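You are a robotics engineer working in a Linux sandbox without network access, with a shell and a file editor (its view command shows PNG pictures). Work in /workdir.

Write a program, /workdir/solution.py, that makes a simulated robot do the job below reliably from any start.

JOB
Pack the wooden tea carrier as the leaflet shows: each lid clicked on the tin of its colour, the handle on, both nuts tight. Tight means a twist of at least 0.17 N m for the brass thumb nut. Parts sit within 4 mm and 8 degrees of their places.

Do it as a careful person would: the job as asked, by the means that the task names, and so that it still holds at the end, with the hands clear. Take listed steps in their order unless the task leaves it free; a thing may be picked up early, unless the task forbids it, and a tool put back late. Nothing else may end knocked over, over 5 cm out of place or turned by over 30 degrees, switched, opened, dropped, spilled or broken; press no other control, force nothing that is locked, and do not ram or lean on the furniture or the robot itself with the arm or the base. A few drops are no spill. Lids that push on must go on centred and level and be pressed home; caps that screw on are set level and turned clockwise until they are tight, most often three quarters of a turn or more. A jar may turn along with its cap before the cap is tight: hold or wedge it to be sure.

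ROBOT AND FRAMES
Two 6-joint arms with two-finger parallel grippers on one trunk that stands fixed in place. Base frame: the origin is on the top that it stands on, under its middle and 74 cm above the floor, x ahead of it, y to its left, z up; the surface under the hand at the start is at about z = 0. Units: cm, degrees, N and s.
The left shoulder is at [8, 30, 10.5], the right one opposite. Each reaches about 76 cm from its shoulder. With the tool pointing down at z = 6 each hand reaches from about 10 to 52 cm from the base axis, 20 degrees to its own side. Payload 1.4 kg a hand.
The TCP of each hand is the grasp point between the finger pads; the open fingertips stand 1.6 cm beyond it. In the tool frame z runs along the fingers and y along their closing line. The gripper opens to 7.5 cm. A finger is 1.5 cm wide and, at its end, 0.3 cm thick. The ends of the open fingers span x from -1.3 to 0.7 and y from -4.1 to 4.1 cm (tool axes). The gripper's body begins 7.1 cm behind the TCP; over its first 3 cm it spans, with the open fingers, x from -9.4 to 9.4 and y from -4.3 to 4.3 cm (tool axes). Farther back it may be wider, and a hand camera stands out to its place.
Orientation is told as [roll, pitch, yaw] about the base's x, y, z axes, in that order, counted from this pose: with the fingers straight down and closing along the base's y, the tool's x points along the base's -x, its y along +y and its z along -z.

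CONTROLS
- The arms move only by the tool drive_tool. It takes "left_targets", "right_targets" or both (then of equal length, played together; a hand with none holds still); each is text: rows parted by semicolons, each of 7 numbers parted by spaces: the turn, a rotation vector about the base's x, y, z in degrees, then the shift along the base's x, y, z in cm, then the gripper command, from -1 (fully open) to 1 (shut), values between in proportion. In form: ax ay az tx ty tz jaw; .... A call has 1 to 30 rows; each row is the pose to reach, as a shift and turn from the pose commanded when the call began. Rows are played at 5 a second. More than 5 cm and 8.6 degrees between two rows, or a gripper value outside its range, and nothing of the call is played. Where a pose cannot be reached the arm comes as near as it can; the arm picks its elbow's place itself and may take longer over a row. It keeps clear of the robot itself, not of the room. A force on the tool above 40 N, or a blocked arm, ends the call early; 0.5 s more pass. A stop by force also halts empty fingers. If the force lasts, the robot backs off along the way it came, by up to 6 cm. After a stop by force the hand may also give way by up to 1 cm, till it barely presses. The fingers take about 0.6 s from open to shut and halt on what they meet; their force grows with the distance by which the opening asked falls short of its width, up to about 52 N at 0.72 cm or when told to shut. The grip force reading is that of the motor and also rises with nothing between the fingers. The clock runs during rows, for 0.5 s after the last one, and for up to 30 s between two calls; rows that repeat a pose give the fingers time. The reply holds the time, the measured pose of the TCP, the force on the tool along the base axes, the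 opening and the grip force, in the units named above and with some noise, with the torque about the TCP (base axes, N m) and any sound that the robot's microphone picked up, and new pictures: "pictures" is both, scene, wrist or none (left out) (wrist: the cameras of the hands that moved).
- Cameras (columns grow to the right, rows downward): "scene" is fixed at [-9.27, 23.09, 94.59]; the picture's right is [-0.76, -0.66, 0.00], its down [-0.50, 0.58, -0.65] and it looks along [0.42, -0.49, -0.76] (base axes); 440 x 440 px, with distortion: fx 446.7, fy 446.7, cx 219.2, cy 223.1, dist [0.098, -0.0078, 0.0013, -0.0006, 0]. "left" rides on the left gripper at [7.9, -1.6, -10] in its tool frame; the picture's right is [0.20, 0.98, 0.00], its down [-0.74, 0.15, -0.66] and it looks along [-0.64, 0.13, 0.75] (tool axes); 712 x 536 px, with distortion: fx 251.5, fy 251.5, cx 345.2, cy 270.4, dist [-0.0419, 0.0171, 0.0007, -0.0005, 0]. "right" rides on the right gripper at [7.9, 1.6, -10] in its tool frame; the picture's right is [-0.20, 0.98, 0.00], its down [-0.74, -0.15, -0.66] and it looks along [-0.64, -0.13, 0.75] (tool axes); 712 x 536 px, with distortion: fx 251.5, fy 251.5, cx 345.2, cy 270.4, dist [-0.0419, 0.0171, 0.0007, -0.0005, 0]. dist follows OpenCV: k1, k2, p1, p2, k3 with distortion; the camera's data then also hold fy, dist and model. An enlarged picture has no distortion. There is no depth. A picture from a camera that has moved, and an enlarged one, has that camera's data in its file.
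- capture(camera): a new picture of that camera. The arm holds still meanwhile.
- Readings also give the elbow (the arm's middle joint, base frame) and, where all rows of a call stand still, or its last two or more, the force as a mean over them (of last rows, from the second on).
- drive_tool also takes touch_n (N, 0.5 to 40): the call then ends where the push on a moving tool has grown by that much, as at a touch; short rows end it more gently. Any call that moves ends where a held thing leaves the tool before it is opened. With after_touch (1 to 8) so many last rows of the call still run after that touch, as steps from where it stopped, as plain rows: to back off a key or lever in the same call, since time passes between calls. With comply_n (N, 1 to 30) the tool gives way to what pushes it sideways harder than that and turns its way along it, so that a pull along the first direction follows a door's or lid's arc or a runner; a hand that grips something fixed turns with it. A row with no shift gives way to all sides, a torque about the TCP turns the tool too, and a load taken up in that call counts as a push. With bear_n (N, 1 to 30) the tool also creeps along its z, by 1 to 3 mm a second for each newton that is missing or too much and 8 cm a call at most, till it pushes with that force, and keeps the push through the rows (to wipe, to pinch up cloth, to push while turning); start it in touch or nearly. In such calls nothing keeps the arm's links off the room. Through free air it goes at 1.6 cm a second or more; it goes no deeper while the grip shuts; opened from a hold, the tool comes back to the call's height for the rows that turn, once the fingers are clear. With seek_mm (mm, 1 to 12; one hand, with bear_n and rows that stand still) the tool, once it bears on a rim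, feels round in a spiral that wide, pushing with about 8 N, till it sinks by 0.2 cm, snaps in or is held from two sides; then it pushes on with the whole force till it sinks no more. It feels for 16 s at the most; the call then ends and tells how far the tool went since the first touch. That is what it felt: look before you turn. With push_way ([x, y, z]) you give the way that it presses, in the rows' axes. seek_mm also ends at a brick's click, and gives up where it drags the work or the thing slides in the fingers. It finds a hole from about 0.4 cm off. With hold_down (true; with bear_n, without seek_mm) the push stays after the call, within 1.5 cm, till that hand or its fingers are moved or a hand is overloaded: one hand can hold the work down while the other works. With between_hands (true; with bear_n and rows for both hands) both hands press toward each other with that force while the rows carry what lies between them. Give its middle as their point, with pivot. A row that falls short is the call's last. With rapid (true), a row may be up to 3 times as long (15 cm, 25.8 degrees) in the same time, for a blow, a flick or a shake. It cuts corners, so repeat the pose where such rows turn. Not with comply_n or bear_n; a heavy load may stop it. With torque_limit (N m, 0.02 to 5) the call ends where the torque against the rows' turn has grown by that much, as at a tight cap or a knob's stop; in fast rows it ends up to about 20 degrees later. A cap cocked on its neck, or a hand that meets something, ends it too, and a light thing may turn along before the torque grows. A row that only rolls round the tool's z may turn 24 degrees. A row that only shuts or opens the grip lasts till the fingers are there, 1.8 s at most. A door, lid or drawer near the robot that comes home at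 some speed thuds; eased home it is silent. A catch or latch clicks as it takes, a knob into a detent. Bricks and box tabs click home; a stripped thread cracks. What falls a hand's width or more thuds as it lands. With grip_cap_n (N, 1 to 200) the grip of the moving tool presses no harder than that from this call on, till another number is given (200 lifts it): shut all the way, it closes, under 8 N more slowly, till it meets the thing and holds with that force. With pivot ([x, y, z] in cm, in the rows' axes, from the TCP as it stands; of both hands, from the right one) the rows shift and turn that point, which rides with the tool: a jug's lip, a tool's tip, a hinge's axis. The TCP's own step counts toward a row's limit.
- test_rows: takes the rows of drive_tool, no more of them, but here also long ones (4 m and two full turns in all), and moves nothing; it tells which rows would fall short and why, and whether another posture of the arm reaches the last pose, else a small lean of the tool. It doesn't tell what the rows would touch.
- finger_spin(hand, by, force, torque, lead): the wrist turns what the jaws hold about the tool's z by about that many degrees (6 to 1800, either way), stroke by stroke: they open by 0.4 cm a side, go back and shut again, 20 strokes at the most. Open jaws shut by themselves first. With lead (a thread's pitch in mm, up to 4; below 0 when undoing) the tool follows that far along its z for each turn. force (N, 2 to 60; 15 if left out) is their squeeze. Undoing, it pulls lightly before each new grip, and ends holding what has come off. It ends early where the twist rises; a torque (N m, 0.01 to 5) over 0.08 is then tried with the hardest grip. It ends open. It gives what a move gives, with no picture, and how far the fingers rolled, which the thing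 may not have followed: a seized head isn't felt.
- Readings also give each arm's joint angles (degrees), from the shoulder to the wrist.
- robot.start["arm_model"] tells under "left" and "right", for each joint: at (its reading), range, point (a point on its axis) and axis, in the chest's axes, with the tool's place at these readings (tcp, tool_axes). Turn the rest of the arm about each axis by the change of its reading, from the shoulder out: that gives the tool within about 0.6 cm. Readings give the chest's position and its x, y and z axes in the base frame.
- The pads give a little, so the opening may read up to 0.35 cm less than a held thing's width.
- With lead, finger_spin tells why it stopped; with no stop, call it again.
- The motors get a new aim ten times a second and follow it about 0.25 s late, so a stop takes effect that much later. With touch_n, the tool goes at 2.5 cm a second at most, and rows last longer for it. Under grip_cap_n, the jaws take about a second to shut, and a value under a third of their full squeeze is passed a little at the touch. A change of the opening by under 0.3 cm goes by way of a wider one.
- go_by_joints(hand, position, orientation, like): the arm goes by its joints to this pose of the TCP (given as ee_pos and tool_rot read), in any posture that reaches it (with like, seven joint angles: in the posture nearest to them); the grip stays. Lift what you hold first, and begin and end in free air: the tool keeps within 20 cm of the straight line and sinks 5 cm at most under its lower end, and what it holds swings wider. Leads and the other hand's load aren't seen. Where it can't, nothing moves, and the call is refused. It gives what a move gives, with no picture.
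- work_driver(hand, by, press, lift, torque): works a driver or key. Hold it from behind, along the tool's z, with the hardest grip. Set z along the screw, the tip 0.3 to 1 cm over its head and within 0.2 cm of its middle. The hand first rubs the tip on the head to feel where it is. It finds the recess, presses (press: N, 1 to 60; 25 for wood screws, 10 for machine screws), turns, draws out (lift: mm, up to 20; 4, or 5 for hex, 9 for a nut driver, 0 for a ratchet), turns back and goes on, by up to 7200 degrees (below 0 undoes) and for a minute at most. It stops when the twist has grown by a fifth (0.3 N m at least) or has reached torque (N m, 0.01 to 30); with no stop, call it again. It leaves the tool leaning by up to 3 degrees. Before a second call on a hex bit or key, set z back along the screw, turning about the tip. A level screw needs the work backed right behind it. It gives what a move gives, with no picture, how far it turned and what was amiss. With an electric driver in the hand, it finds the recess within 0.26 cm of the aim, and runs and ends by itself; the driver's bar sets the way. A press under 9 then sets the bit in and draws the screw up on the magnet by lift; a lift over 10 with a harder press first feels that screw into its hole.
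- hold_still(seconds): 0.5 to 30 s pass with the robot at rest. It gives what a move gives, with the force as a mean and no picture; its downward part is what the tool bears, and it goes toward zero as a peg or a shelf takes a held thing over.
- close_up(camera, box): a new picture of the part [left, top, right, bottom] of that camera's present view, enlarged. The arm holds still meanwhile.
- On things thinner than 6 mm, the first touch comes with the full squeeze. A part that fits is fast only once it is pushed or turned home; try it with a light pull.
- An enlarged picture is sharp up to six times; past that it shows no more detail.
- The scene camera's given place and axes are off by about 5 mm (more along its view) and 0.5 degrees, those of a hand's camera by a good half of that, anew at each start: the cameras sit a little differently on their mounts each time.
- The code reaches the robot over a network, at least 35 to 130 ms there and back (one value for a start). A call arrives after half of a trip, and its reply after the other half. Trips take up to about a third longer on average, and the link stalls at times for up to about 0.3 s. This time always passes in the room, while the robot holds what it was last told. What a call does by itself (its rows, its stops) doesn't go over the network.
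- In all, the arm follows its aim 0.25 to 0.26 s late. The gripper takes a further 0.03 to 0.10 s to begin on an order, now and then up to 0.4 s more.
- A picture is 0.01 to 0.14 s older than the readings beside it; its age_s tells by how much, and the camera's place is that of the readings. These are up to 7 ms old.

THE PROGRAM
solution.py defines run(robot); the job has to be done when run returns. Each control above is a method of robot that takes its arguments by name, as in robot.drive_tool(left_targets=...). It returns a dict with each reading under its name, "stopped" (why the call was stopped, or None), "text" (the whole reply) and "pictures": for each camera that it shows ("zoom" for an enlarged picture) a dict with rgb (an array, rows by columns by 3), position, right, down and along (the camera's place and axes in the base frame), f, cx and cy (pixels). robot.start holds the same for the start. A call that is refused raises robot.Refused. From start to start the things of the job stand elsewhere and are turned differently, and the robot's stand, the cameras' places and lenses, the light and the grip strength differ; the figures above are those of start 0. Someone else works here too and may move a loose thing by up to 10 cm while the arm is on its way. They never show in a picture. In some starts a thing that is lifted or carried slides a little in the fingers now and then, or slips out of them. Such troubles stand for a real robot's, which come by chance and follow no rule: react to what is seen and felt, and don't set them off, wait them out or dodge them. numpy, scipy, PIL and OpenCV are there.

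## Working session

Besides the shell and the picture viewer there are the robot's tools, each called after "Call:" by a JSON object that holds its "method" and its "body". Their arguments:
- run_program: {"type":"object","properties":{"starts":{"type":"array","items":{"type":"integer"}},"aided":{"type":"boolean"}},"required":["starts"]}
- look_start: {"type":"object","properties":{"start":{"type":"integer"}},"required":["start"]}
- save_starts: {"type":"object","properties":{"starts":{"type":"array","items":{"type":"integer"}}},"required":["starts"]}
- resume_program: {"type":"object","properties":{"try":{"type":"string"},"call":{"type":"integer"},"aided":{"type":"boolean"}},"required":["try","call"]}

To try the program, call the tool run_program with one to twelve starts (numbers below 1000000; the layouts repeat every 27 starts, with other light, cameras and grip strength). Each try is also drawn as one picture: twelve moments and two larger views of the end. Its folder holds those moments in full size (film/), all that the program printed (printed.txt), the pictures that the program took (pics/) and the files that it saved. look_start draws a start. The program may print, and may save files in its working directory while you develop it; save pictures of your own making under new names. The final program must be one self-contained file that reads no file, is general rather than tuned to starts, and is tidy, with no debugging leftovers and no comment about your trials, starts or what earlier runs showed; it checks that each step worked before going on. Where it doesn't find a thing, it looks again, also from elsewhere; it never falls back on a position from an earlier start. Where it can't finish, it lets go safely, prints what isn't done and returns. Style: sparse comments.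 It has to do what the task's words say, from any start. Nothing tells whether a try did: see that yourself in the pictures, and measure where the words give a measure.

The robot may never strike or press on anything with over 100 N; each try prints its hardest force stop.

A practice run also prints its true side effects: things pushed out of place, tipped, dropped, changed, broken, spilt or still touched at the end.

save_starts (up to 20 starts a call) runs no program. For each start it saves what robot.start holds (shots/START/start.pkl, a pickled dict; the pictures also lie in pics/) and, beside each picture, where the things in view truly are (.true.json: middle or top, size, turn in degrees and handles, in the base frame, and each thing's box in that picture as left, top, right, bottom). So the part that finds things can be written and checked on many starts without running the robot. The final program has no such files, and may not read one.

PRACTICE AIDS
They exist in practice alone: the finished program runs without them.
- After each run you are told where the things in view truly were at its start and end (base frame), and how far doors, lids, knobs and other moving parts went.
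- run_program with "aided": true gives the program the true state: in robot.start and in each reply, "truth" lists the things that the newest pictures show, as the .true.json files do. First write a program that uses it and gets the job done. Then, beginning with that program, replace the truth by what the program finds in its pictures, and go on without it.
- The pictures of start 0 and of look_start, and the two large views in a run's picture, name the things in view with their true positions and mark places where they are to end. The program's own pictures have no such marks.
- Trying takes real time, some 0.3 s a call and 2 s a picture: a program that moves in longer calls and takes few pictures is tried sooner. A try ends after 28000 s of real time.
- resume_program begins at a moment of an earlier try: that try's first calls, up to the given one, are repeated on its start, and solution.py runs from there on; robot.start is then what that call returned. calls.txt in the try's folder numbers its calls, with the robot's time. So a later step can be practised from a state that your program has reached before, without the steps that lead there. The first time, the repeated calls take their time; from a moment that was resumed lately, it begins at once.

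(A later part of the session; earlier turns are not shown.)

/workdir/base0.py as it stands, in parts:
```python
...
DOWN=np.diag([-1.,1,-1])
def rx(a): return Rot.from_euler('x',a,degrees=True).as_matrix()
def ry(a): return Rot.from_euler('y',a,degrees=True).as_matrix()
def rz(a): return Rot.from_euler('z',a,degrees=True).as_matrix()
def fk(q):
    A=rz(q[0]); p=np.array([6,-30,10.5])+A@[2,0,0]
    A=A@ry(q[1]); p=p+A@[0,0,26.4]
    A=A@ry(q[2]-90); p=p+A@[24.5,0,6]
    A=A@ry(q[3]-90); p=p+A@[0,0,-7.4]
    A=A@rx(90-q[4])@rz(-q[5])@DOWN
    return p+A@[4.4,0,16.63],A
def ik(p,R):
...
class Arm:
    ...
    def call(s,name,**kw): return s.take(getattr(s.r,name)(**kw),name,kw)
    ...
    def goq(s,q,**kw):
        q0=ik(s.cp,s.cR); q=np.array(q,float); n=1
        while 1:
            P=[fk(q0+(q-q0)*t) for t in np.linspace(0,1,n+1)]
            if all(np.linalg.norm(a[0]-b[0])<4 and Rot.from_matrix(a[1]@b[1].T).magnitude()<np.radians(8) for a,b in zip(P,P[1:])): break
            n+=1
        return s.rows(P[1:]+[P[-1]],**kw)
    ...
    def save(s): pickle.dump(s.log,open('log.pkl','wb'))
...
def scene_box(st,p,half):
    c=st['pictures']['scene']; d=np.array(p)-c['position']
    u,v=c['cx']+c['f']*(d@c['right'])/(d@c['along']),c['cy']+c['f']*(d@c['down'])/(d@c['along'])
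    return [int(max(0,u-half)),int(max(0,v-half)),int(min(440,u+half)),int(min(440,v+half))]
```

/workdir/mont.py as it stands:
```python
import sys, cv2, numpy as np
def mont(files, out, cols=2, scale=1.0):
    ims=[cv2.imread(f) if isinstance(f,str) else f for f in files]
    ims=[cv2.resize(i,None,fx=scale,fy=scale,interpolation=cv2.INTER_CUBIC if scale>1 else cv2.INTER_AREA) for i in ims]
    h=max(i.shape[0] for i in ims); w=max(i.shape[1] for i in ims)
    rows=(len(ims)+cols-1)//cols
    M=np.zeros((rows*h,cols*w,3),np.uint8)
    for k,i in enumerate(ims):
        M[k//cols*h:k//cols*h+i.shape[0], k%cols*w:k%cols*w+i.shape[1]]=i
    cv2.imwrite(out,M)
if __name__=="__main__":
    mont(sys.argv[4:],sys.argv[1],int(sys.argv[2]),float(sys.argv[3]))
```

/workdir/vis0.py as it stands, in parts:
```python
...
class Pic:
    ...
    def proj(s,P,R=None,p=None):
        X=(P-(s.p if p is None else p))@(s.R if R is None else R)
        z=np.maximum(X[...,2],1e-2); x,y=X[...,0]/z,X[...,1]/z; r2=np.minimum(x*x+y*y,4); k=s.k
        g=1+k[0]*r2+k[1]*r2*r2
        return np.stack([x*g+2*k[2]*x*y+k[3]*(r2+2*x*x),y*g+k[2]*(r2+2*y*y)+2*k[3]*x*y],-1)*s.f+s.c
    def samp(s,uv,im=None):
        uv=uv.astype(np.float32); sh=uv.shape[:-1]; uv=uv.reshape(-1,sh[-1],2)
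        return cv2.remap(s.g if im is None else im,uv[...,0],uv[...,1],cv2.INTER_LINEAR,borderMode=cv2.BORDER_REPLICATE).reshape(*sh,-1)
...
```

View /workdir/v/a.png

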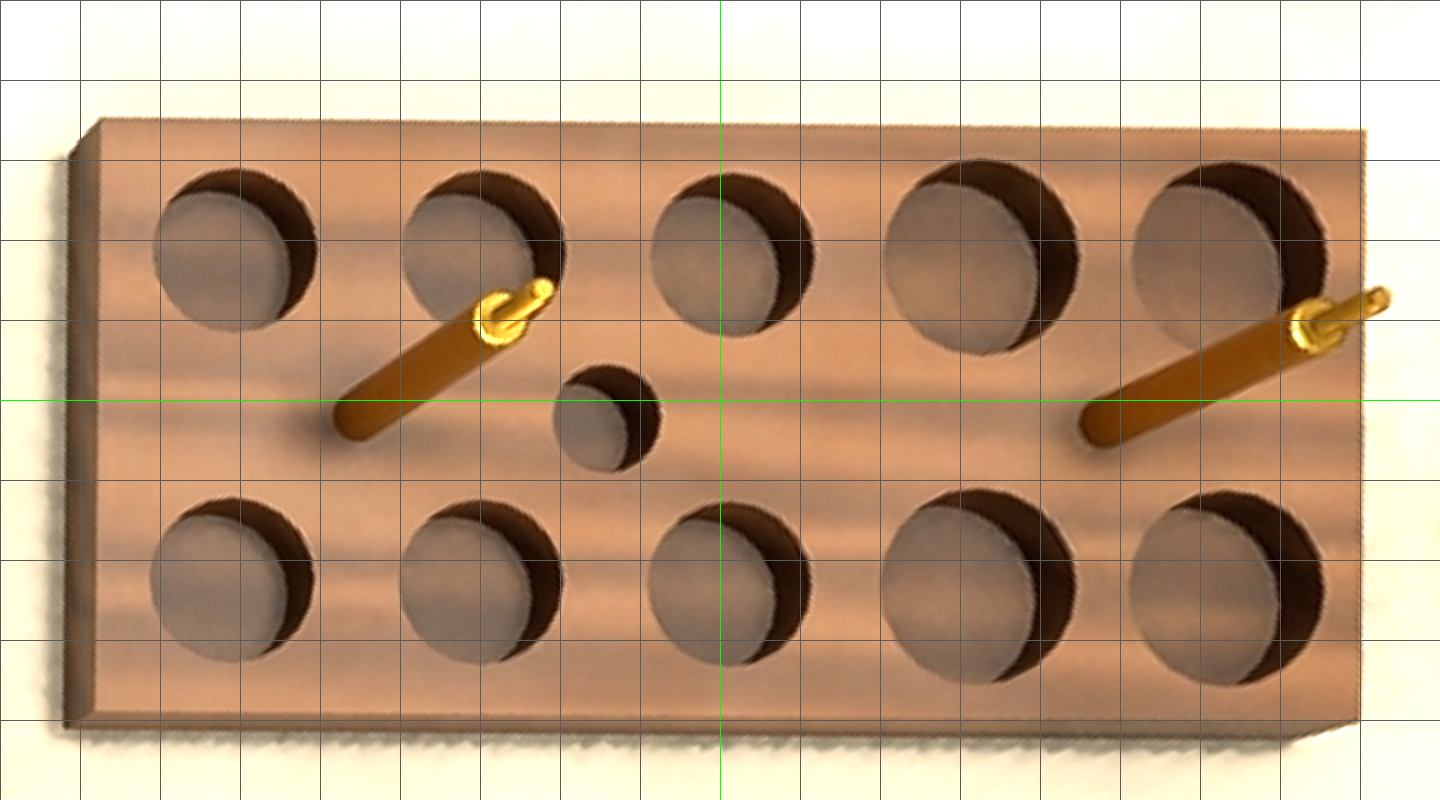

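View /workdir/v/b.png

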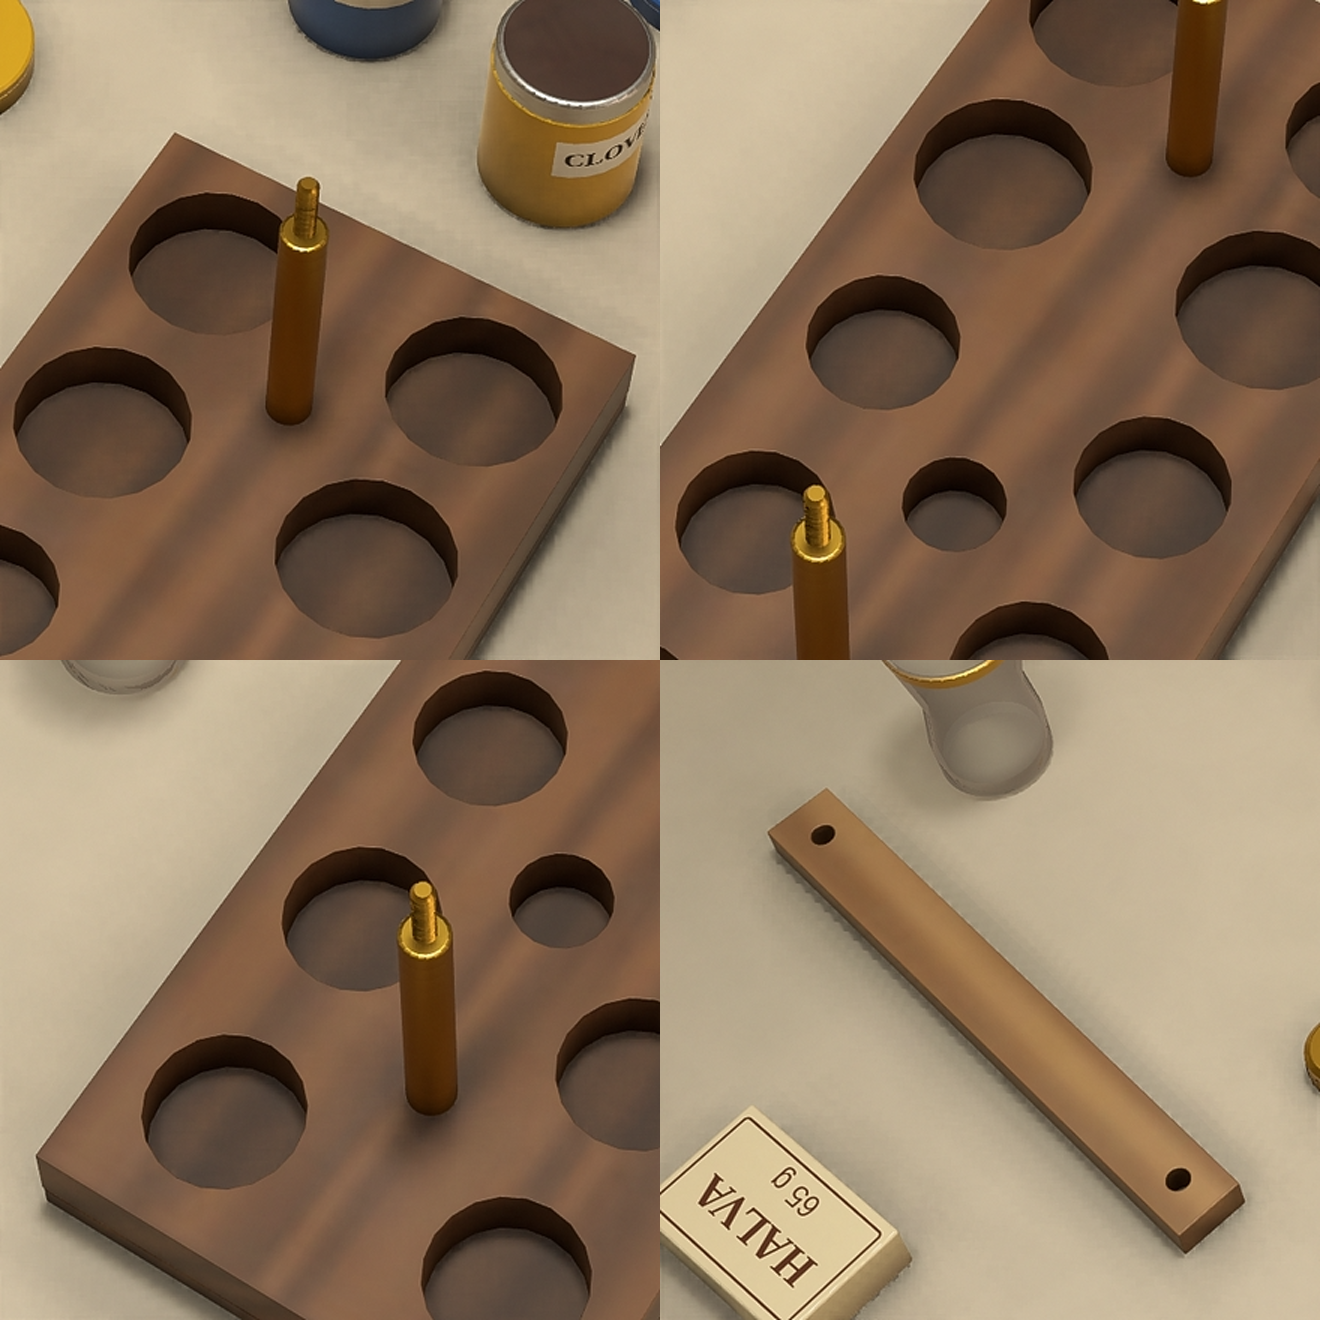

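```bash
cd /workdir && cat >> vis0.py <<'EOF'
def find_edges(pic,P,T,sign,reach,R=None,p=None,im=None,minstr=1.5):
    uv=pic.proj(P,R,p); t=pic.proj(P+0.02*T,R,p)-uv; t/=np.linalg.norm(t,axis=1,keepdims=True)+1e-9
    n=np.c_[-t[:,1],t[:,0]]
    s=np.arange(-reach-1,reach+1.01,0.5)
    if im is None:
        if not hasattr(pic,'gray'): pic.gray=cv2.GaussianBlur(pic.bgr.astype(np.float32)@np.float32([.2,.4,.4]),(0,0),0.7)
        im=pic.gray
    prof=sum(pic.samp(uv[:,None]+s[None,:,None]*n[:,None]+k*t[:,None],im)[...,0] for k in (-1,0,1))/3
    d=(prof[:,2:]-prof[:,:-2]); d=np.where(sign[:,None]==0,abs(d),d*sign[:,None]); s=s[1:-1]
    pk=(d[:,1:-1]>=d[:,:-2])&(d[:,1:-1]>=d[:,2:])
    sc=np.where(pk,d[:,1:-1],0)*np.exp(-0.5*(s[1:-1]/(0.8*reach))**2)
    i=sc.argmax(1)+1; k=np.arange(len(P))
    a,b,c=d[k,i-1],d[k,i],d[k,i+1]
    off=s[i]+0.5*np.clip(0.5*(a-c)/np.minimum(a-2*b+c,-1e-6),-1,1)
    h,w=im.shape[:2]
    ok=(sc.max(1)>0)&(b>minstr)&(uv[:,0]>3)&(uv[:,0]<w-4)&(uv[:,1]>3)&(uv[:,1]<h-4)
    return uv+off[:,None]*n,n,b,ok
def draw(pic,P,R=None,p=None,sc=2,col=(0,255,0),im=None):
    if im is None: im=cv2.resize(pic.bgr,None,fx=sc,fy=sc,interpolation=cv2.INTER_CUBIC)
    for u in pic.proj(P,R,p):
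        if abs(u).max()<5000: cv2.circle(im,(int(round(((u[0]+.5)*sc-.5)*16)),int(round(((u[1]+.5)*sc-.5)*16))),14,col,-1,cv2.LINE_AA,4)
    return im
EOF
cat > t2.py <<'EOF'
from vis0 import *
from mont import mont
names='L W top floor pitch row rg rt ri xi postx postr'.split()
D0=np.array([15.8,7.4,2.2,0.6,6.2,4.1,2.05,2.42,1.35,-3.1,9.3,0.62])
def model(D,eye,D0):
    L,W,top,floor,pitch,row,rg,rt,ri,xi,px,pr=D
    P=[];T=[];S=[];K=[]
    def add(p,t,s,k): P.append(p);T.append(np.broadcast_to(t,p.shape));S.append(np.full(len(p),s));K.append(np.full(len(p),k))
    C=np.array([[L,W],[-L,W],[-L,-W],[L,-W]]); C0=np.array([[1,1],[-1,1],[-1,-1],[1,-1]])*D0[:2]
    for i in range(4):
        a,b=C[i],C[(i+1)%4]; n=60 if i%2==0 else 30; s=np.linspace(.03,.97,n)[:,None]; t=np.r_[(b-a)/np.linalg.norm(b-a),0]
        out=np.array([t[1],-t[0]]); front=(eye[:2]-C0[i])@out>0
        if not front: add(np.c_[a+s*(b-a),np.full(n,top)],t,1,0)
        elif (eye[:2]-C0[i])@out>0.3*eye[2]:
            add(np.c_[a+s*(b-a),np.full(n,top)],t,-1,1)
            add(np.c_[a+s*(b-a),np.full(n,0)],t,1,2)
    H=lambda D:[(i*D[4],j*D[5],D[6] if i<1 else D[7]) for i in range(-2,3) for j in (-1,1)]+[(D[9],0,D[8])]
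    a=np.radians(np.arange(0,360,7.)); u=np.c_[np.cos(a),np.sin(a),0*a]; t=np.c_[-np.sin(a),np.cos(a),0*a]
    for (x,y,r),(x0,y0,r0) in zip(H(D),H(D0)):
        p0=np.array([x0,y0,D0[2]])+r0*u; v=p0-eye; w=(v*u).sum(1)/-v[:,2]
        m=w>0.2
        add((np.array([x,y,top])+r*u)[m],t[m],1,3)
        f0=p0-[0,0,D0[2]-D0[3]]; e=f0+(eye-f0)*((D0[2]-D0[3])/(eye[2]-D0[3]))
        m=(w>0.25)&(np.hypot(e[:,0]-x0,e[:,1]-y0)<r0-0.3)
        add((np.array([x,y,floor])+r*u)[m],t[m],-1,4)
    return np.vstack(P),np.vstack(T),np.concatenate(S),np.concatenate(K)
def cam(pic,x):
    return Rot.from_rotvec(x[:3]).as_matrix()@pic.R, pic.p+x[3:]
def coarse(pic,D,rng=6):
    P,T,S,K=model(D,pic.p,D); m=(K==0)|(K==3)|(K==2); P,T,S=P[m][::2],T[m][::2],S[m][::2]
    sig=pic.f/200
    g=np.log(cv2.GaussianBlur(pic.bgr.astype(np.float32).mean(2),(0,0),sig)+10); G=np.dstack([cv2.Sobel(g,-1,1,0),cv2.Sobel(g,-1,0,1)])*sig
    t=pic.proj(P+.02*T)-pic.proj(P); t/=np.linalg.norm(t,axis=1,keepdims=True); n=np.c_[-t[:,1],t[:,0]]*S[:,None]
    best=(-1,None); piv=pic.p+pic.R@[0,0,12.5]
    gx=np.arange(-rng,rng+.1,.5)
    for c in np.arange(-rng,rng+.1,1.5):
      for dz in (-1,0,1):
        X=np.array([(a,b,c) for a in gx for b in gx])
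        Rs=pic.R@Rot.from_rotvec(X,degrees=True).as_matrix()
        ps=np.tile(pic.p+[0,0,dz],(len(X),1))
        uv=np.array([pic.proj(P,R,p) for R,p in zip(Rs,ps)])
        v=(pic.samp(uv,G)*n).sum(-1); v*=(uv[...,0]>0)&(uv[...,0]<g.shape[1])&(uv[...,1]>0)&(uv[...,1]<g.shape[0])
        sc=np.clip(v,-.5,1).mean(1); i=sc.argmax()
        if sc[i]>best[0]: best=(sc[i],np.r_[Rot.from_matrix(Rs[i]@pic.R.T).as_rotvec(),ps[i]-pic.p])
    return best[1]
def pnp(pic,D,x,reaches=(10,6,4,3,2,2)):
    for reach in reaches:
        R,p=cam(pic,x); P,T,S,K=model(D,p,D)
        q,n,b,ok=find_edges(pic,P,T,S,reach,R,p); ok&=K!=2
        f=lambda x:((pic.proj(P[ok],*cam(pic,x))-q[ok])*n[ok]).sum(1)
        r=least_squares(f,x,loss='cauchy',f_scale=max(.3,reach/6),x_scale=[.01]*3+[.3]*3); x=r.x
    return x,np.median(abs(r.fun)),(abs(r.fun)<.7).sum()
def load(path,c,yaw):
    pic=Pic(path); A=rz(yaw); pic.R=A.T@pic.R; pic.p=A.T@(pic.p-c); return pic
if __name__=="__main__":
    pics=[load('runs/005_start0/pics/'+n,np.array([24.1,-17.6,0]),-80) for n in ['002_zoom','003_zoom','004_zoom','005_zoom','007_right','008_zoom','009_zoom','011_zoom']]
    X=[]
    for pic in pics:
        x=coarse(pic,D0,5) if pic.p[2]<60 else np.r_[0,0,0,np.array([-.3,.5,0])]
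        x,m,n=pnp(pic,D0,x); print(np.degrees(x[:3]),x[3:],m,n); X.append(x)
    D=D0.copy()
    for reach in (5,4,3,2,2):
        obs=[]
        for pic,x in zip(pics,X):
            R,p=cam(pic,x); P,T,S,K=model(D,p,D); q,n,b,ok=find_edges(pic,P,T,S,reach,R,p); obs.append((p,q,n,ok,K))
        Dk=D.copy()
        def f(z):
            Dn=np.r_[15.8,z[:11]]; out=[]
            for i,(pic,(p,q,n,ok,K)) in enumerate(zip(pics,obs)):
                P=model(Dn,p,Dk)[0]; x=z[11+6*i:17+6*i]; out.append(((pic.proj(P[ok],*cam(pic,x))-q[ok])*n[ok]).sum(1)); out.append(x[3:]*.5)
            return np.concatenate(out)
        r=least_squares(f,np.r_[D[1:],np.concatenate(X)],loss='cauchy',f_scale=.5,x_scale='jac',max_nfev=15); D=np.r_[15.8,r.x[:11]]; X=list(r.x[11:].reshape(-1,6))
        print(dict(zip(names,D.round(3).tolist())),np.median(abs(r.fun)))
    for x in X: print(np.degrees(x[:3]),x[3:])
    pickle.dump((D,X),open('carfit.pkl','wb'))
    mont([draw(pics[i],model(D,cam(pics[i],X[i])[1],D)[0],*cam(pics[i],X[i]),sc=1) for i in (3,4,5,6)],'v/a.png',2)
EOF
time python3 t2.py
```

```text
[ 0.157 -0.344  0.585] [-0.287 -0.088 -0.477] 0.4008006293182683 131
[ 0.83  -0.567  0.402] [-0.479 -0.877 -1.35 ] 0.533765287323005 174
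[ 0.363 -1.558  0.068] [-2.212  0.19  -2.015] 0.47574305848914256 159
[ 0.203 -0.497  0.381] [-0.56   0.04  -0.704] 0.28988109858301403 502
[-1.041  0.393 -1.709] [-0.29  -0.316 -0.001] 0.22044649125476648 474
[-1.193  0.473 -1.709] [-0.219 -0.276 -0.02 ] 0.2640274089727539 335
[-1.155  0.529 -1.666] [-0.203 -0.271 -0.078] 0.19922499170401997 182
[-1.13   0.532 -1.701] [-0.18  -0.311 -0.046] 0.3104540886185129 162
{'L': 15.8, 'W': 7.401, 'top': 2.529, 'floor': 0.754, 'pitch': 6.203, 'row': 4.102, 'rg': 2.036, 'rt': 2.434, 'ri': 1.341, 'xi': -3.101, 'postx': -1031.687, 'postr': -321.665} 0.09024646869169838
{'L': 15.8, 'W': 7.4, 'top': 2.527, 'floor': 0.753, 'pitch': 6.203, 'row': 4.102, 'rg': 2.036, 'rt': 2.435, 'ri': 1.341, 'xi': -3.101, 'postx': 29382.494, 'postr': -5406.69} 0.08520724616358073
{'L': 15.8, 'W': 7.4, 'top': 2.526, 'floor': 0.752, 'pitch': 6.203, 'row': 4.102, 'rg': 2.036, 'rt': 2.435, 'ri': 1.341, 'xi': -3.101, 'postx': 8378.941, 'postr': 18219.316} 0.08411425128278029
{'L': 15.8, 'W': 7.4, 'top': 2.527, 'floor': 0.753, 'pitch': 6.203, 'row': 4.102, 'rg': 2.036, 'rt': 2.435, 'ri': 1.341, 'xi': -3.101, 'postx': 72665.349, 'postr': 89593.852} 0.08388257640625013
{'L': 15.8, 'W': 7.4, 'top': 2.527, 'floor': 0.752, 'pitch': 6.203, 'row': 4.102, 'rg': 2.036, 'rt': 2.435, 'ri': 1.341, 'xi': -3.101, 'postx': 202002.224, 'postr': 27698.971} 0.08483215582719768
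[-0.07  -0.091  0.507] [-0.06   0.287  0.443]
[-0.04  -0.131  0.515] [-0.108  0.234  0.373]
[-0.072 -0.16   0.503] [-0.16   0.294  0.36 ]
[-0.09  -0.068  0.51 ] [-0.035  0.284  0.488]
[-1.108  0.458 -1.658] [-0.236 -0.29   0.316]
[-1.186  0.506 -1.649] [-0.183 -0.278  0.295]
[-1.195  0.518 -1.656] [-0.177 -0.275  0.289]
[-1.131  0.528 -1.639] [-0.164 -0.306  0.278]
real	0m43.211s
user	0m44.988s
sys	0m0.239s
```

View /workdir/v/a.png

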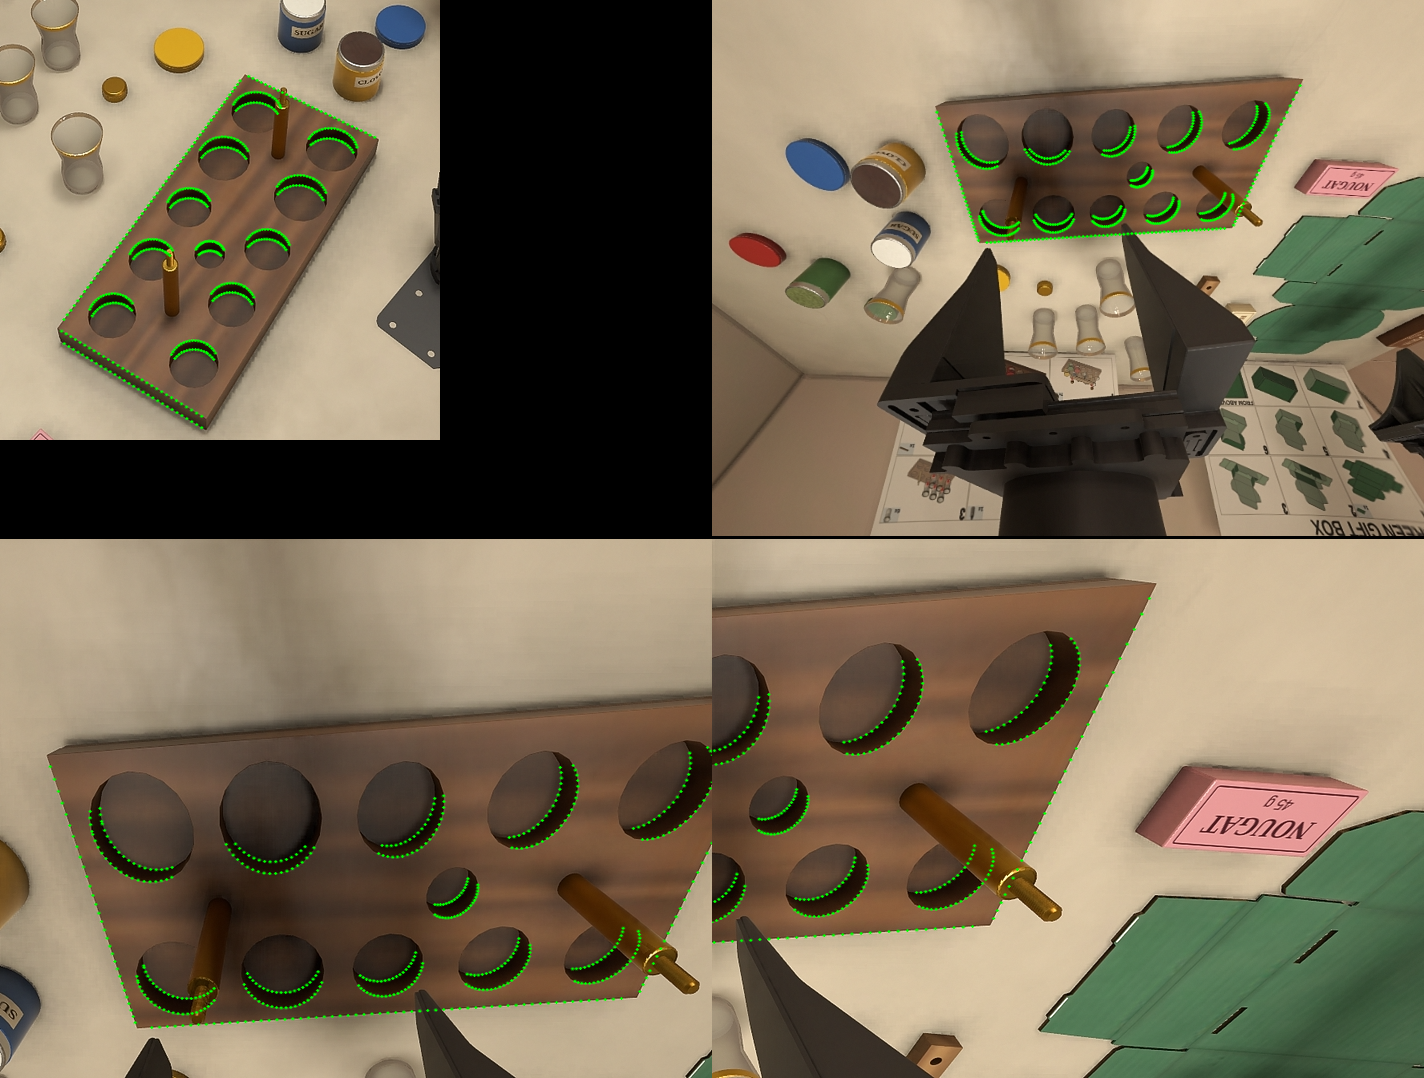

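```bash
cd /workdir && cat > t3.py <<'EOF'
from t2 import *
import glob,sys
D=np.array([15.8,7.4,2.5,0.72,6.2,4.1,2.036,2.435,1.341,-3.1,9.3,.62])
run=sys.argv[1]; L=pickle.load(open(run+'/log.pkl','rb'))
car=L[0]['truth'][0]; c=np.array(car['centre'][:2]+[0]); yaw=car['yaw']
out=[];ims=[]
for e in L:
    if 'right' not in e['pictures']: continue
    pic=load(run+'/pics/%03d_right'%e['call'],c,yaw)
    x=coarse(pic,D,6); x,m,n=pnp(pic,D,x)
    R,p=cam(pic,x); A=rz(yaw)
    q=np.delete(e['right_joint angles'],2); tp=np.array(e['right_ee_pos']); tR=Rot.from_euler('xyz',e['right_tool_rot'],degrees=True).as_matrix()@DOWN
    E=A@R@pic.R.T@A.T; true_tcp=A@p+c+E@(tp-(A@pic.p+c))
    print(e['call'],q.round(),'rot(tool)',tR.T@Rot.from_matrix(E).as_rotvec(degrees=True),'rot(base)',Rot.from_matrix(E).as_rotvec(degrees=True),'dtcp',true_tcp-tp,round(m,2),n)
    out.append(dict(call=e['call'],q=q,tp=tp,tR=tR,Rc=A@pic.R,pc=A@pic.p+c,R=A@R,p=A@p+c,m=m,n=n))
pickle.dump(out,open(run+'/pnp.pkl','wb'))
EOF
time python3 t3.py runs/004_start2
```

```text
0 [-59.   1. 102.  76.  90. -59.] rot(tool) [ 1.764 -1.156  1.106] rot(base) [-1.772 -1.16  -1.089] dtcp [-0.755 -0.855 -0.31 ] 0.16 322
1 [-56.  -0.  89.  80.  90. -56.] rot(tool) [ 1.709 -1.158  1.297] rot(base) [-1.559 -1.382 -1.265] dtcp [-0.794 -0.83  -0.142] 0.18 304
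2 [-20. -14. 100.  80.  90.  -0.] rot(tool) [ 0.356 -2.298  0.891] rot(base) [-0.885 -2.124 -0.952] dtcp [-0.135 -0.333 -0.01 ] 0.16 415
3 [ -0. -25. 110.  82.  90.  -1.] rot(tool) [ 0.49  -2.51   0.836] rot(base) [-0.279 -2.511 -0.925] dtcp [-0.14  -0.078 -0.051] 0.18 566
4 [ -0. -10.  95.  84.  90.  -0.] rot(tool) [ 0.549 -2.422  1.034] rot(base) [-0.328 -2.42  -1.13 ] dtcp [-0.166 -0.112 -0.069] 0.19 513Traceback (most recent call last):
  File "/workdir/t3.py", line 9, in <module>
    pic=load(run+'/pics/%03d_right'%e['call'],c,yaw)
  File "/workdir/t2.py", line 54, in load
    pic=Pic(path); A=rz(yaw); pic.R=A.T@pic.R; pic.p=A.T@(pic.p-c); return pic
  File "/workdir/vis0.py", line 9, in __init__
    d=json.load(open(path+'.json')); s.d=d
                ~~~~^^^^^^^^^^^^^^
FileNotFoundError: [Errno 2] No such file or directory: 'runs/004_start2/pics/005_right.json'

real	0m8.978s
user	0m9.077s
sys	0m0.220s
```

```bash
cd /workdir && python3 - <<'EOF'
s=open('t3.py').read()
s=s.replace("out=[];ims=[]","out=[];ims=[];files=iter(sorted(glob.glob(run+'/pics/*_right.json')))")
s=s.replace("run+'/pics/%03d_right'%e['call']","next(files)[:-5]")
open('t3.py','w').write(s)
EOF
time python3 t3.py runs/004_start2; python3 t3.py runs/005_start0
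```

```text
0 [-59.   1. 102.  76.  90. -59.] rot(tool) [ 1.764 -1.156  1.106] rot(base) [-1.772 -1.16  -1.089] dtcp [-0.755 -0.855 -0.31 ] 0.16 322
1 [-56.  -0.  89.  80.  90. -56.] rot(tool) [ 1.709 -1.158  1.297] rot(base) [-1.559 -1.382 -1.265] dtcp [-0.794 -0.83  -0.142] 0.18 304
2 [-20. -14. 100.  80.  90.  -0.] rot(tool) [ 0.356 -2.298  0.891] rot(base) [-0.885 -2.124 -0.952] dtcp [-0.135 -0.333 -0.01 ] 0.16 415
3 [ -0. -25. 110.  82.  90.  -1.] rot(tool) [ 0.49  -2.51   0.836] rot(base) [-0.279 -2.511 -0.925] dtcp [-0.14  -0.078 -0.051] 0.18 566
4 [ -0. -10.  95.  84.  90.  -0.] rot(tool) [ 0.549 -2.422  1.034] rot(base) [-0.328 -2.42  -1.13 ] dtcp [-0.166 -0.112 -0.069] 0.19 513
5 [ 20. -10.  95.  84.  90. -20.] rot(tool) [ 1.374 -1.898  0.897] rot(base) [ 0.333 -2.276 -1.002] dtcp [-0.219  0.255 -0.023] 0.17 433
6 [-20. -10.  95.  84.  90.  20.] rot(tool) [-0.411 -2.219  1.039] rot(base) [-0.92  -2.039 -1.08 ] dtcp [-0.132 -0.478 -0.042] 0.16 365
7 [-25.  -0.  88.  85.  90. -90.] rot(tool) [2.328 0.156 0.823] rot(base) [-1.036 -2.084 -0.84 ] dtcp [-0.334 -0.439  0.03 ] 0.11 377
8 [-25.  -0.  88.  85. 110. -90.] rot(tool) [4.427 0.142 3.139] rot(base) [-2.181 -4.756 -1.447] dtcp [-1.468 -0.07   0.055] 0.21 179
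9 [-25.  -0.  88.  85.  70. -90.] rot(tool) [2.187 0.24  0.162] rot(base) [-0.959 -1.759 -0.922] dtcp [-0.427 -0.525 -0.032] 0.18 497
10 [  0.  -0.  81.  85.  90. -90.] rot(tool) [2.959 0.242 0.946] rot(base) [ 0.023 -2.959 -0.977] dtcp [-0.581 -0.144  0.246] 0.14 390
11 [ -0.   0.  70.  86.  50. -90.] rot(tool) [23.513  6.926 -3.633] rot(base) [ -1.095 -20.393 -14.034] dtcp [-10.094  -1.697   1.102] 0.14 30
12 [ -0.  -0.  70.  84. 130. -90.] rot(tool) [2.453 0.208 2.742] rot(base) [ 0.03  -3.64  -0.574] dtcp [-0.929 -0.02   0.242] 0.14 238
13 [-0.  0. 70. 85. 90. -0.] rot(tool) [ 0.077 -1.733  0.862] rot(base) [ 0.288 -1.737 -0.807] dtcp [-0.027 -0.176  0.212] 0.12 160
14 [25. -0. 88. 85. 90. 90.] rot(tool) [-2.709 -0.882  0.728] rot(base) [ 0.442 -2.787 -0.83 ] dtcp [-0.214  0.212  0.155] 0.18 405
15 [ 25.   0.  88.  85. 110.  90.] rot(tool) [-2.459 -0.742  1.733] rot(base) [ 0.646 -2.899 -0.884] dtcp [-0.154  0.328  0.188] 0.18 538
16 [25.  0. 88. 85. 70. 90.] rot(tool) [-2.353 -0.729 -0.047] rot(base) [ 0.364 -2.287 -0.84 ] dtcp [-0.275  0.06   0.075] 0.17 264
17 [-0. -0. 81. 85. 90. 90.] rot(tool) [-2.854 -0.426  1.007] rot(base) [-0.154 -2.852 -1.088] dtcp [-0.303 -0.252  0.353] 0.17 482
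18 [ -0.   0.  70.  85.  50. 110.] rot(tool) [-1.714 -0.612 -0.806] rot(base) [-0.933 -1.594 -0.741] dtcp [-0.512  0.123  0.04 ] 0.13 187
19 [  0.   0.  70.  85. 130. 110.] rot(tool) [-1.77   0.869  2.812] rot(base) [ 0.58  -3.303 -0.738] dtcp [-0.42  -0.373  0.711] 0.16 220
20 [ 20.  25.  60.  85.  90. 110.] rot(tool) [-2.567  0.094  0.808] rot(base) [ 0.243 -2.517 -0.923] dtcp [-0.113  0.242  0.322] 0.22 256
21 [  0.  25.  60.  85.  90. 110.] rot(tool) [-2.431  0.451  1.169] rot(base) [-0.196 -2.444 -1.212] dtcp [-0.071 -0.359  0.289] 0.19 446
22 [ 0. 25. 61. 85. 90.  0.] rot(tool) [-0.725 -2.743  1.032] rot(base) [ 0.887 -2.748 -0.881] dtcp [-0.352 -0.244  0.409] 0.09 109
23 [  -0.   25.   60.   85.   90. -110.] rot(tool) [2.377 1.197 0.778] rot(base) [-0.178 -2.643 -0.821] dtcp [-0.377 -0.036  0.296] 0.16 418
24 [ -20.   25.   60.   85.   90. -110.] rot(tool) [2.552 0.823 1.125] rot(base) [-0.646 -2.618 -1.086] dtcp [-0.515 -0.517  0.228] 0.16 308
25 [-20.   0.  92.  86.  90. -20.] rot(tool) [ 1.153 -2.169  0.861] rot(base) [-1.119 -2.183 -0.87 ] dtcp [-0.184 -0.323 -0.255] 0.17 492
26 [ 0.  0. 92. 86. 90.  0.] rot(tool) [ 0.613 -2.478  0.682] rot(base) [-0.583 -2.479 -0.706] dtcp [-0.084  0.012 -0.236] 0.17 499
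27 [  0. -10. 102.  86.  90.   0.] rot(tool) [ 0.538 -2.5    0.739] rot(base) [-0.516 -2.499 -0.757] dtcp [-0.053 -0.018 -0.199] 0.18 506
28 [-0.  0. 92. 86. 90.  0.] rot(tool) [ 0.563 -2.477  0.805] rot(base) [-0.542 -2.476 -0.822] dtcp [-0.137  0.    -0.222] 0.17 491
29 [ 0. 10. 82. 86. 90.  0.] rot(tool) [ 0.646 -2.412  0.998] rot(base) [-0.618 -2.412 -1.015] dtcp [-0.122 -0.033 -0.203] 0.19 411
30 [ 0.  0. 92. 86. 90.  0.] rot(tool) [ 0.573 -2.454  0.891] rot(base) [-0.545 -2.454 -0.908] dtcp [-0.113 -0.034 -0.236] 0.17 495
44 [ 0. -0. 92. 86. 90.  0.] rot(tool) [ 0.593 -2.442  0.885] rot(base) [-0.565 -2.443 -0.902] dtcp [-0.099 -0.046 -0.221] 0.18 506
45 [ 0. -0. 92. 86. 90.  0.] rot(tool) [ 0.602 -2.447  0.893] rot(base) [-0.574 -2.447 -0.91 ] dtcp [-0.1   -0.047 -0.219] 0.18 514
46 [ 0. -0. 92. 86. 90.  0.] rot(tool) [ 0.609 -2.443  0.907] rot(base) [-0.576 -2.445 -0.924] dtcp [-0.1   -0.058 -0.22 ] 0.18 516
0 [-56.   2. 101.  77.  91. -55.] rot(tool) [-1.896 -0.301  1.868] rot(base) [ 1.882 -0.321 -1.878] dtcp [ 0.092  0.389 -0.065] 0.07 197
7 [ 20. -10. 100.  88.  90.   0.] rot(tool) [-0.571  1.014  1.688] rot(base) [ 0.256  1.179 -1.657] dtcp [-0.489 -0.011  0.118] 0.07 528
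26 [ 20.  25.  62.  85.  90. 110.] rot(tool) [0.639 0.296 1.856] rot(base) [ 0.535  0.727 -1.768] dtcp [ 0.203 -0.121  0.131] 0.06 463
28 [  10.   25.   62.   85.   90. -110.] rot(tool) [-0.933 -0.476  1.618] rot(base) [ 0.168  1.088 -1.581] dtcp [-0.308 -0.413 -0.063] 0.08 292
30 [-25.  25.  62.  85.  90.  -0.] rot(tool) [-3.111 -0.979 -1.116] rot(base) [ 2.246 -2.114  1.54 ] dtcp [-0.886  1.328  1.243] nan 0
32 [-35.   9.  83.  88.  90.  -0.] rot(tool) [-0.905  0.925  2.071] rot(base) [ 1.28   0.232 -2.066] dtcp [0.108 0.567 0.338] 0.05 38
34 [35. 10. 82. 88. 90. -0.] rot(tool) [-0.416  1.165  1.723] rot(base) [-0.321  1.205 -1.716] dtcp [-0.489 -0.204  0.075] 0.08 453
real	0m58.606s
user	0m59.296s
sys	0m0.665s
numpy/_core/fromnumeric.py:3860: RuntimeWarning: Mean of empty slice.
  return _methods._mean(a, axis=axis, dtype=dtype,
numpy/_core/_methods.py:144: RuntimeWarning: invalid value encountered in scalar divide
  ret = ret.dtype.type(ret / rcount)
```

```bash
cd /workdir && cat > t4.py <<'EOF'
from vis0 import *
import sys
O=[o for o in pickle.load(open(sys.argv[1]+'/pnp.pkl','rb')) if o['n']>200]
L=pickle.load(open(sys.argv[1]+'/log.pkl','rb'))
Rc=np.mean([o['tR'].T@o['Rc'] for o in O],0); u,_,v=np.linalg.svd(Rc); Rc=u@v
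pc=np.mean([o['tR'].T@(o['pc']-o['tp']) for o in O],0); print(Rc.round(4),pc)
for o in O:
    tR=o['Rc']@Rc.T; o['q']=ik(o['tp'],tR)
    prev=[e for e in L[:o['call']] if 'right_joint angles' in e]
    o['dir']=np.zeros(6)
    for a,b in zip(prev,prev[1:]+[L[o['call']]]):
        d=np.array(np.delete(b['right_joint angles'],2))-np.delete(a['right_joint angles'],2); o['dir']=np.clip(o['dir']+d/0.5,-1,1)
def fk2(q,g):
    A=Rot.from_rotvec([g[0],g[1],0],degrees=True).as_matrix()@rz(q[0]); p=np.array([6,-30,10.5])+g[2:5]+A@[2,0,0]
    A=A@ry(q[1]); p=p+A@[0,0,26.4+g[5]]
    A=A@ry(q[2]-90); p=p+A@[24.5+g[6],0,6]
    A=A@ry(q[3]-90); p=p+A@[0,0,-7.4]
    A=A@rx(90-q[4])@rz(-q[5])@DOWN
    return p+A@[4.4,0,16.63],A
def grav(q):
    s2=np.sin(np.radians(q[1])); a=np.radians(q[1]+q[2]-90); c3=np.cos(a)*.97+np.sin(a)*.24; l=np.radians(180-q[1]-q[2]-q[3])
    return s2,c3,np.sin(l),np.sin(np.radians(q[4]-90))
def pred(o,x):
    q=o['q']+x[:6]; s2,c3,l,s5=grav(o['q'])
    q=q+[0,x[19]*s2+x[20]*c3,x[21]*c3,x[22]*l,x[23]*s5,0]+x[24:30]*o['dir']
    p,A=fk2(q,x[12:19])
    return p+A@(pc+x[6:9]),A@Rot.from_rotvec(x[9:12],degrees=True).as_matrix()@Rc
def res(x,o):
    p,R=pred(o,x); tip=Rc.T@-pc
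    return np.r_[(o['p']+o['R']@tip-p-R@tip),Rot.from_matrix(o['R']@R.T).as_rotvec(degrees=True)]
for name,sig in [('joints+mount',[3]*6+[.3]*3+[.3]*3+[1e-4]*18),('+base',[3]*6+[.3]*3+[.3]*3+[.3,.3,.5,.5,.5]+[1e-4]*13),('+links',[3]*6+[.3]*3+[.3]*3+[.3,.3,.5,.5,.5,.3,.3]+[1e-4]*11),('+grav',[3]*6+[.3]*3+[.3]*3+[.3,.3,.5,.5,.5,.3,.3]+[1]*5+[1e-4]*6),('+lash',[3]*6+[.3]*3+[.3]*3+[.3,.3,.5,.5,.5,.3,.3]+[1]*5+[.3]*6)]:
    sig=np.array(sig)
    r=least_squares(lambda x:np.r_[np.concatenate([res(x*sig,o)/([.05]*3+[.1]*3) for o in O]),x],np.zeros(30),loss='soft_l1')
    x=r.x*sig; E=np.array([res(x,o) for o in O]); print(name,'rms',np.sqrt((E**2).mean(0)),'\n',x)
for o,e in zip(O,E): print(o['call'],o['q'].round(),e,o['n'])
EOF
python3 t4.py runs/004_start2
```

```text
[[-0.204 -0.739 -0.643]
 [ 0.979 -0.154 -0.133]
 [-0.001 -0.656  0.754]] [  7.843   1.622 -10.096]
joints+mount rms [0.192 0.363 0.199 0.244 0.279 0.124] 
 [-0.034 -2.385  1.903 -1.875  0.462  0.861  0.027  0.029  0.256  0.05  -0.115  0.003  0.    -0.    -0.    -0.    -0.    -0.    -0.     0.     0.     0.     0.    -0.
  0.    -0.    -0.     0.    -0.    -0.   ]
+base rms [0.079 0.07  0.049 0.119 0.159 0.118] 
 [ 0.363  0.44  -0.045 -2.205  0.747  1.221 -0.049  0.11  -0.052  0.113  0.038 -0.012  0.248 -0.738 -1.052 -0.14  -0.253  0.     0.    -0.     0.     0.    -0.    -0.
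  0.    -0.     0.     0.    -0.     0.   ]
+links rms [0.073 0.067 0.043 0.119 0.165 0.117] 
 [ 0.368  0.184 -0.046 -1.966  0.743  1.231 -0.058  0.122 -0.041  0.108  0.022 -0.014  0.242 -0.693 -1.111 -0.147 -0.431  0.087  0.183  0.     0.     0.    -0.    -0.
  0.    -0.    -0.     0.    -0.     0.   ]
+grav rms [0.069 0.068 0.04  0.101 0.152 0.113] 
 [ 0.286 -0.834 -0.614 -1.908  0.711  1.143 -0.047  0.115 -0.011  0.127 -0.019 -0.014  0.238 -0.652 -1.093 -0.111 -0.432  0.102  0.069 -0.136  1.279  0.313 -0.095 -0.26
  0.     0.    -0.     0.    -0.    -0.   ]
+lash rms [0.071 0.067 0.04  0.1   0.15  0.111] 
 [ 0.283 -0.829 -0.621 -1.91   0.693  1.142 -0.049  0.116  0.001  0.122 -0.024 -0.014  0.227 -0.639 -1.097 -0.116 -0.446  0.134  0.066 -0.163  1.269  0.33  -0.143 -0.22
  0.02  -0.013 -0.026 -0.005 -0.017  0.006]
0 [-59.   1. 102.  76.  90. -59.] [-0.136 -0.005  0.067 -0.009 -0.152 -0.215] 322
1 [-55.  -0.  89.  80.  90. -56.] [-0.189 -0.016  0.073  0.08  -0.044 -0.281] 304
2 [-20. -15.  99.  80.  90.  -0.] [ 0.05   0.102  0.008 -0.016  0.127  0.072] 415
3 [ -0. -25. 110.  82.  90.  -1.] [ 0.006 -0.005  0.002  0.031 -0.019  0.076] 566
4 [ -0. -10.  95.  84.  90.  -0.] [ 0.018 -0.075 -0.032  0.02   0.082 -0.144] 513
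5 [ 20. -10.  95.  84.  90. -20.] [ 0.1   -0.039  0.01  -0.016  0.346 -0.036] 433
6 [-20. -10.  95.  84.  90.  20.] [ 0.036 -0.006 -0.    -0.005  0.13  -0.058] 365
7 [-25.  -0.  88.  85.  90. -90.] [0.142 0.056 0.052 0.028 0.112 0.112] 377
9 [-25.  -0.  88.  85.  70. -90.] [ 0.051  0.014 -0.025  0.014  0.054  0.02 ] 497
10 [  0.  -0.  81.  85.  90. -90.] [-0.099 -0.045  0.017  0.098 -0.276 -0.011] 390
12 [ -0.  -0.  70.  85. 130. -90.] [-0.088  0.024 -0.043 -0.088 -0.075  0.07 ] 238
14 [25. -0. 88. 85. 90. 90.] [-0.094 -0.017  0.039 -0.021 -0.319  0.094] 405
15 [ 25.   0.  88.  85. 110.  90.] [-0.037  0.023 -0.016 -0.064 -0.132 -0.003] 538
16 [25.  0. 88. 85. 70. 90.] [-0.04  -0.118  0.115  0.139 -0.12  -0.008] 264
17 [-0. -0. 81. 85. 90. 90.] [-0.138  0.043  0.083 -0.022 -0.429 -0.065] 482
19 [  0.   0.  70.  85. 130. 110.] [ 0.039 -0.185 -0.005  0.382  0.049  0.083] 220
20 [ 20.  25.  60.  85.  90. 110.] [ 0.02   0.109  0.018 -0.182 -0.01   0.017] 256
21 [  0.  25.  60.  85.  90. 110.] [ 0.037 -0.084 -0.014  0.016  0.02  -0.222] 446
23 [  -0.   25.   60.   85.   90. -110.] [ 0.034  0.088 -0.025  0.008  0.051  0.148] 418
24 [ -20.   25.   60.   85.   90. -110.] [-0.041 -0.106  0.013  0.212 -0.192 -0.107] 308
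25 [-20.   0.  92.  86.  90. -20.] [-0.     0.096 -0.004  0.005 -0.027  0.052] 492
26 [ 0. -0. 92. 86. 90. -0.] [ 0.014  0.066 -0.005 -0.051  0.009  0.172] 499
27 [ -0. -10. 102.  86.  90.   0.] [ 0.044  0.043 -0.001  0.017 -0.041  0.132] 506
28 [-0. -0. 92. 86. 90. -0.] [ 0.012  0.013 -0.025 -0.004 -0.014  0.068] 491
29 [-0. 10. 82. 86. 90. -0.] [ 0.001 -0.022 -0.034 -0.073  0.076 -0.134] 411
30 [-0.  0. 92. 86. 90.  0.] [-0.021 -0.018 -0.013 -0.007  0.026 -0.023] 495
44 [ 0. -0. 92. 86. 90.  0.] [ 0.    -0.003 -0.036 -0.036  0.036  0.006] 506
45 [ 0. -0. 92. 86. 90.  0.] [-0.001 -0.002 -0.044 -0.044  0.031 -0.003] 514
46 [ 0. -0. 92. 86. 90.  0.] [ 0.001 -0.012 -0.044 -0.047  0.034 -0.017] 516
```

```bash
cd /workdir && cat base0.py > solution.py; cat >> solution.py <<'EOF'
def run(robot):
    a=Arm(robot)
    try:
        q=ik(a.p,a.R)
        a.goq([q[0],q[1]-3,q[2]-14,q[3]+5,90,q[5]])
        Q=[[-95,-20,104,86,90,0],[-60,-20,104,86,90,0],[-22,-20,104,86,90,0],[15,-20,104,86,90,0],[55,-15,99,86,90,0],
           [55,8,70,86,70,100],[25,5,76,86,110,100],[25,25,56,86,65,110],[-10,20,60,86,55,100],[-50,20,60,86,50,100],
           [-45,10,68,86,90,0],[-10,10,68,86,90,0],[25,10,68,86,90,0],
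           [30,20,60,86,125,-100],[0,25,58,86,110,-110],[-25,5,78,86,72,-90],[-40,20,60,86,115,-110],[-80,15,62,86,125,-100]]
        for q in Q:
            r=a.goq(q,pictures='wrist')
        a.call('close_up',camera='scene',box=scene_box(robot.start,[66,-32,8],50))
    finally:
        a.save()
EOF
python3 - <<'EOF'
from base0 import *
Q=[[-95,-20,104,86,90,0],[-60,-20,104,86,90,0],[-22,-20,104,86,90,0],[15,-20,104,86,90,0],[55,-15,99,86,90,0],
           [55,8,70,86,70,100],[25,5,76,86,110,100],[25,25,56,86,65,110],[-10,20,60,86,55,100],[-50,20,60,86,50,100],
           [-45,10,68,86,90,0],[-10,10,68,86,90,0],[25,10,68,86,90,0],
           [30,20,60,86,125,-100],[0,25,58,86,110,-110],[-25,5,78,86,72,-90],[-40,20,60,86,115,-110],[-80,15,62,86,125,-100]]
for q in Q:
    p,R=fk(q); print(q,p,p+R@[7.85,1.6,-10.1],R@[-.643,-.133,.754],p+R@[-9,0,-7])
EOF
```

```text
[-95, -20, 104, 86, 90, 0] [  4.56 -46.49  19.41] [  6.98 -37.18  27.99] [-0.2  -0.75 -0.63] [  3.89 -54.1   27.86]
[-60, -20, 104, 86, 90, 0] [ 14.27 -44.33  19.41] [ 10.92 -35.32  27.99] [ 0.27 -0.73 -0.63] [ 18.1  -50.95  27.86]
[-22, -20, 104, 86, 90, 0] [ 21.34 -36.2   19.41] [ 13.15 -31.16  27.99] [ 0.66 -0.41 -0.63] [ 28.43 -39.06  27.86]
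[15, -20, 104, 86, 90, 0] [ 21.99 -25.72  19.41] [ 12.41 -26.63  27.99] [ 0.77  0.07 -0.63] [ 29.37 -23.74  27.86]
[55, -15, 99, 86, 90, 0] [ 16.75 -14.64  20.1 ] [ 10.   -21.5   28.68] [ 0.55  0.55 -0.63] [21.14 -8.38 28.56]
[55, 8, 70, 86, 70, 100] [18.12  4.32 27.11] [14.93  5.95 39.49] [ 0.27 -0.16 -0.95] [25.48 -3.86 30.08]
[25, 5, 76, 86, 110, 100] [ 37.33 -17.17  22.85] [34.09 -7.14 30.27] [ 0.24 -0.81 -0.54] [ 36.5  -24.11  31.86]
[25, 25, 56, 86, 65, 110] [40.01 -2.25 24.33] [40.44  0.07 37.  ] [-0.04 -0.22 -0.97] [ 41.21 -13.41  26.34]
[-10, 20, 60, 86, 55, 100] [ 47.02 -23.94  27.67] [ 46.89 -23.6   40.56] [-0.01 -0.07 -1.  ] [ 43.41 -34.76  27.92]
[-50, 20, 60, 86, 50, 100] [ 41.84 -50.91  28.82] [ 41.12 -51.28  41.68] [ 0.01  0.01 -1.  ] [ 32.26 -57.07  28.11]
[-45, 10, 68, 86, 90, 0] [ 28.41 -52.41  23.15] [ 22.24 -43.98  30.69] [ 0.49 -0.68 -0.55] [ 33.17 -57.17  32.36]
[-10, 10, 68, 86, 90, 0] [ 37.21 -35.5   23.15] [ 27.32 -32.13  30.69] [ 0.79 -0.27 -0.55] [ 43.83 -36.67  32.36]
[25, 10, 68, 86, 90, 0] [ 34.73 -16.6   23.15] [ 24.69 -19.52  30.69] [ 0.8   0.23 -0.55] [ 40.82 -13.76  32.36]
[30, 20, 60, 86, 125, -100] [ 46.61 -21.66  27.67] [ 44.12 -23.99  40.1 ] [ 0.17  0.22 -0.96] [ 39.53 -12.74  27.92]
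[0, 25, 58, 86, 110, -110] [ 48.34 -39.57  22.44] [ 47.18 -43.56  34.64] [ 0.08  0.35 -0.93] [ 44.62 -29.23  25.47]
[-25, 5, 78, 86, 72, -90] [ 35.93 -42.9   21.62] [ 28.79 -51.25  28.36] [ 0.56  0.67 -0.48] [ 37.   -36.34  30.88]
[-40, 20, 60, 86, 115, -110] [ 30.17 -64.34  25.73] [ 26.86 -65.37  38.14] [ 0.28  0.12 -0.95] [ 34.19 -53.86  27.67]
[-80, 15, 62, 86, 125, -100] [ -0.38 -69.21  29.85] [ -1.82 -65.44  42.1 ] [ 0.16 -0.29 -0.95] [ 10.44 -65.59  30.02]
```

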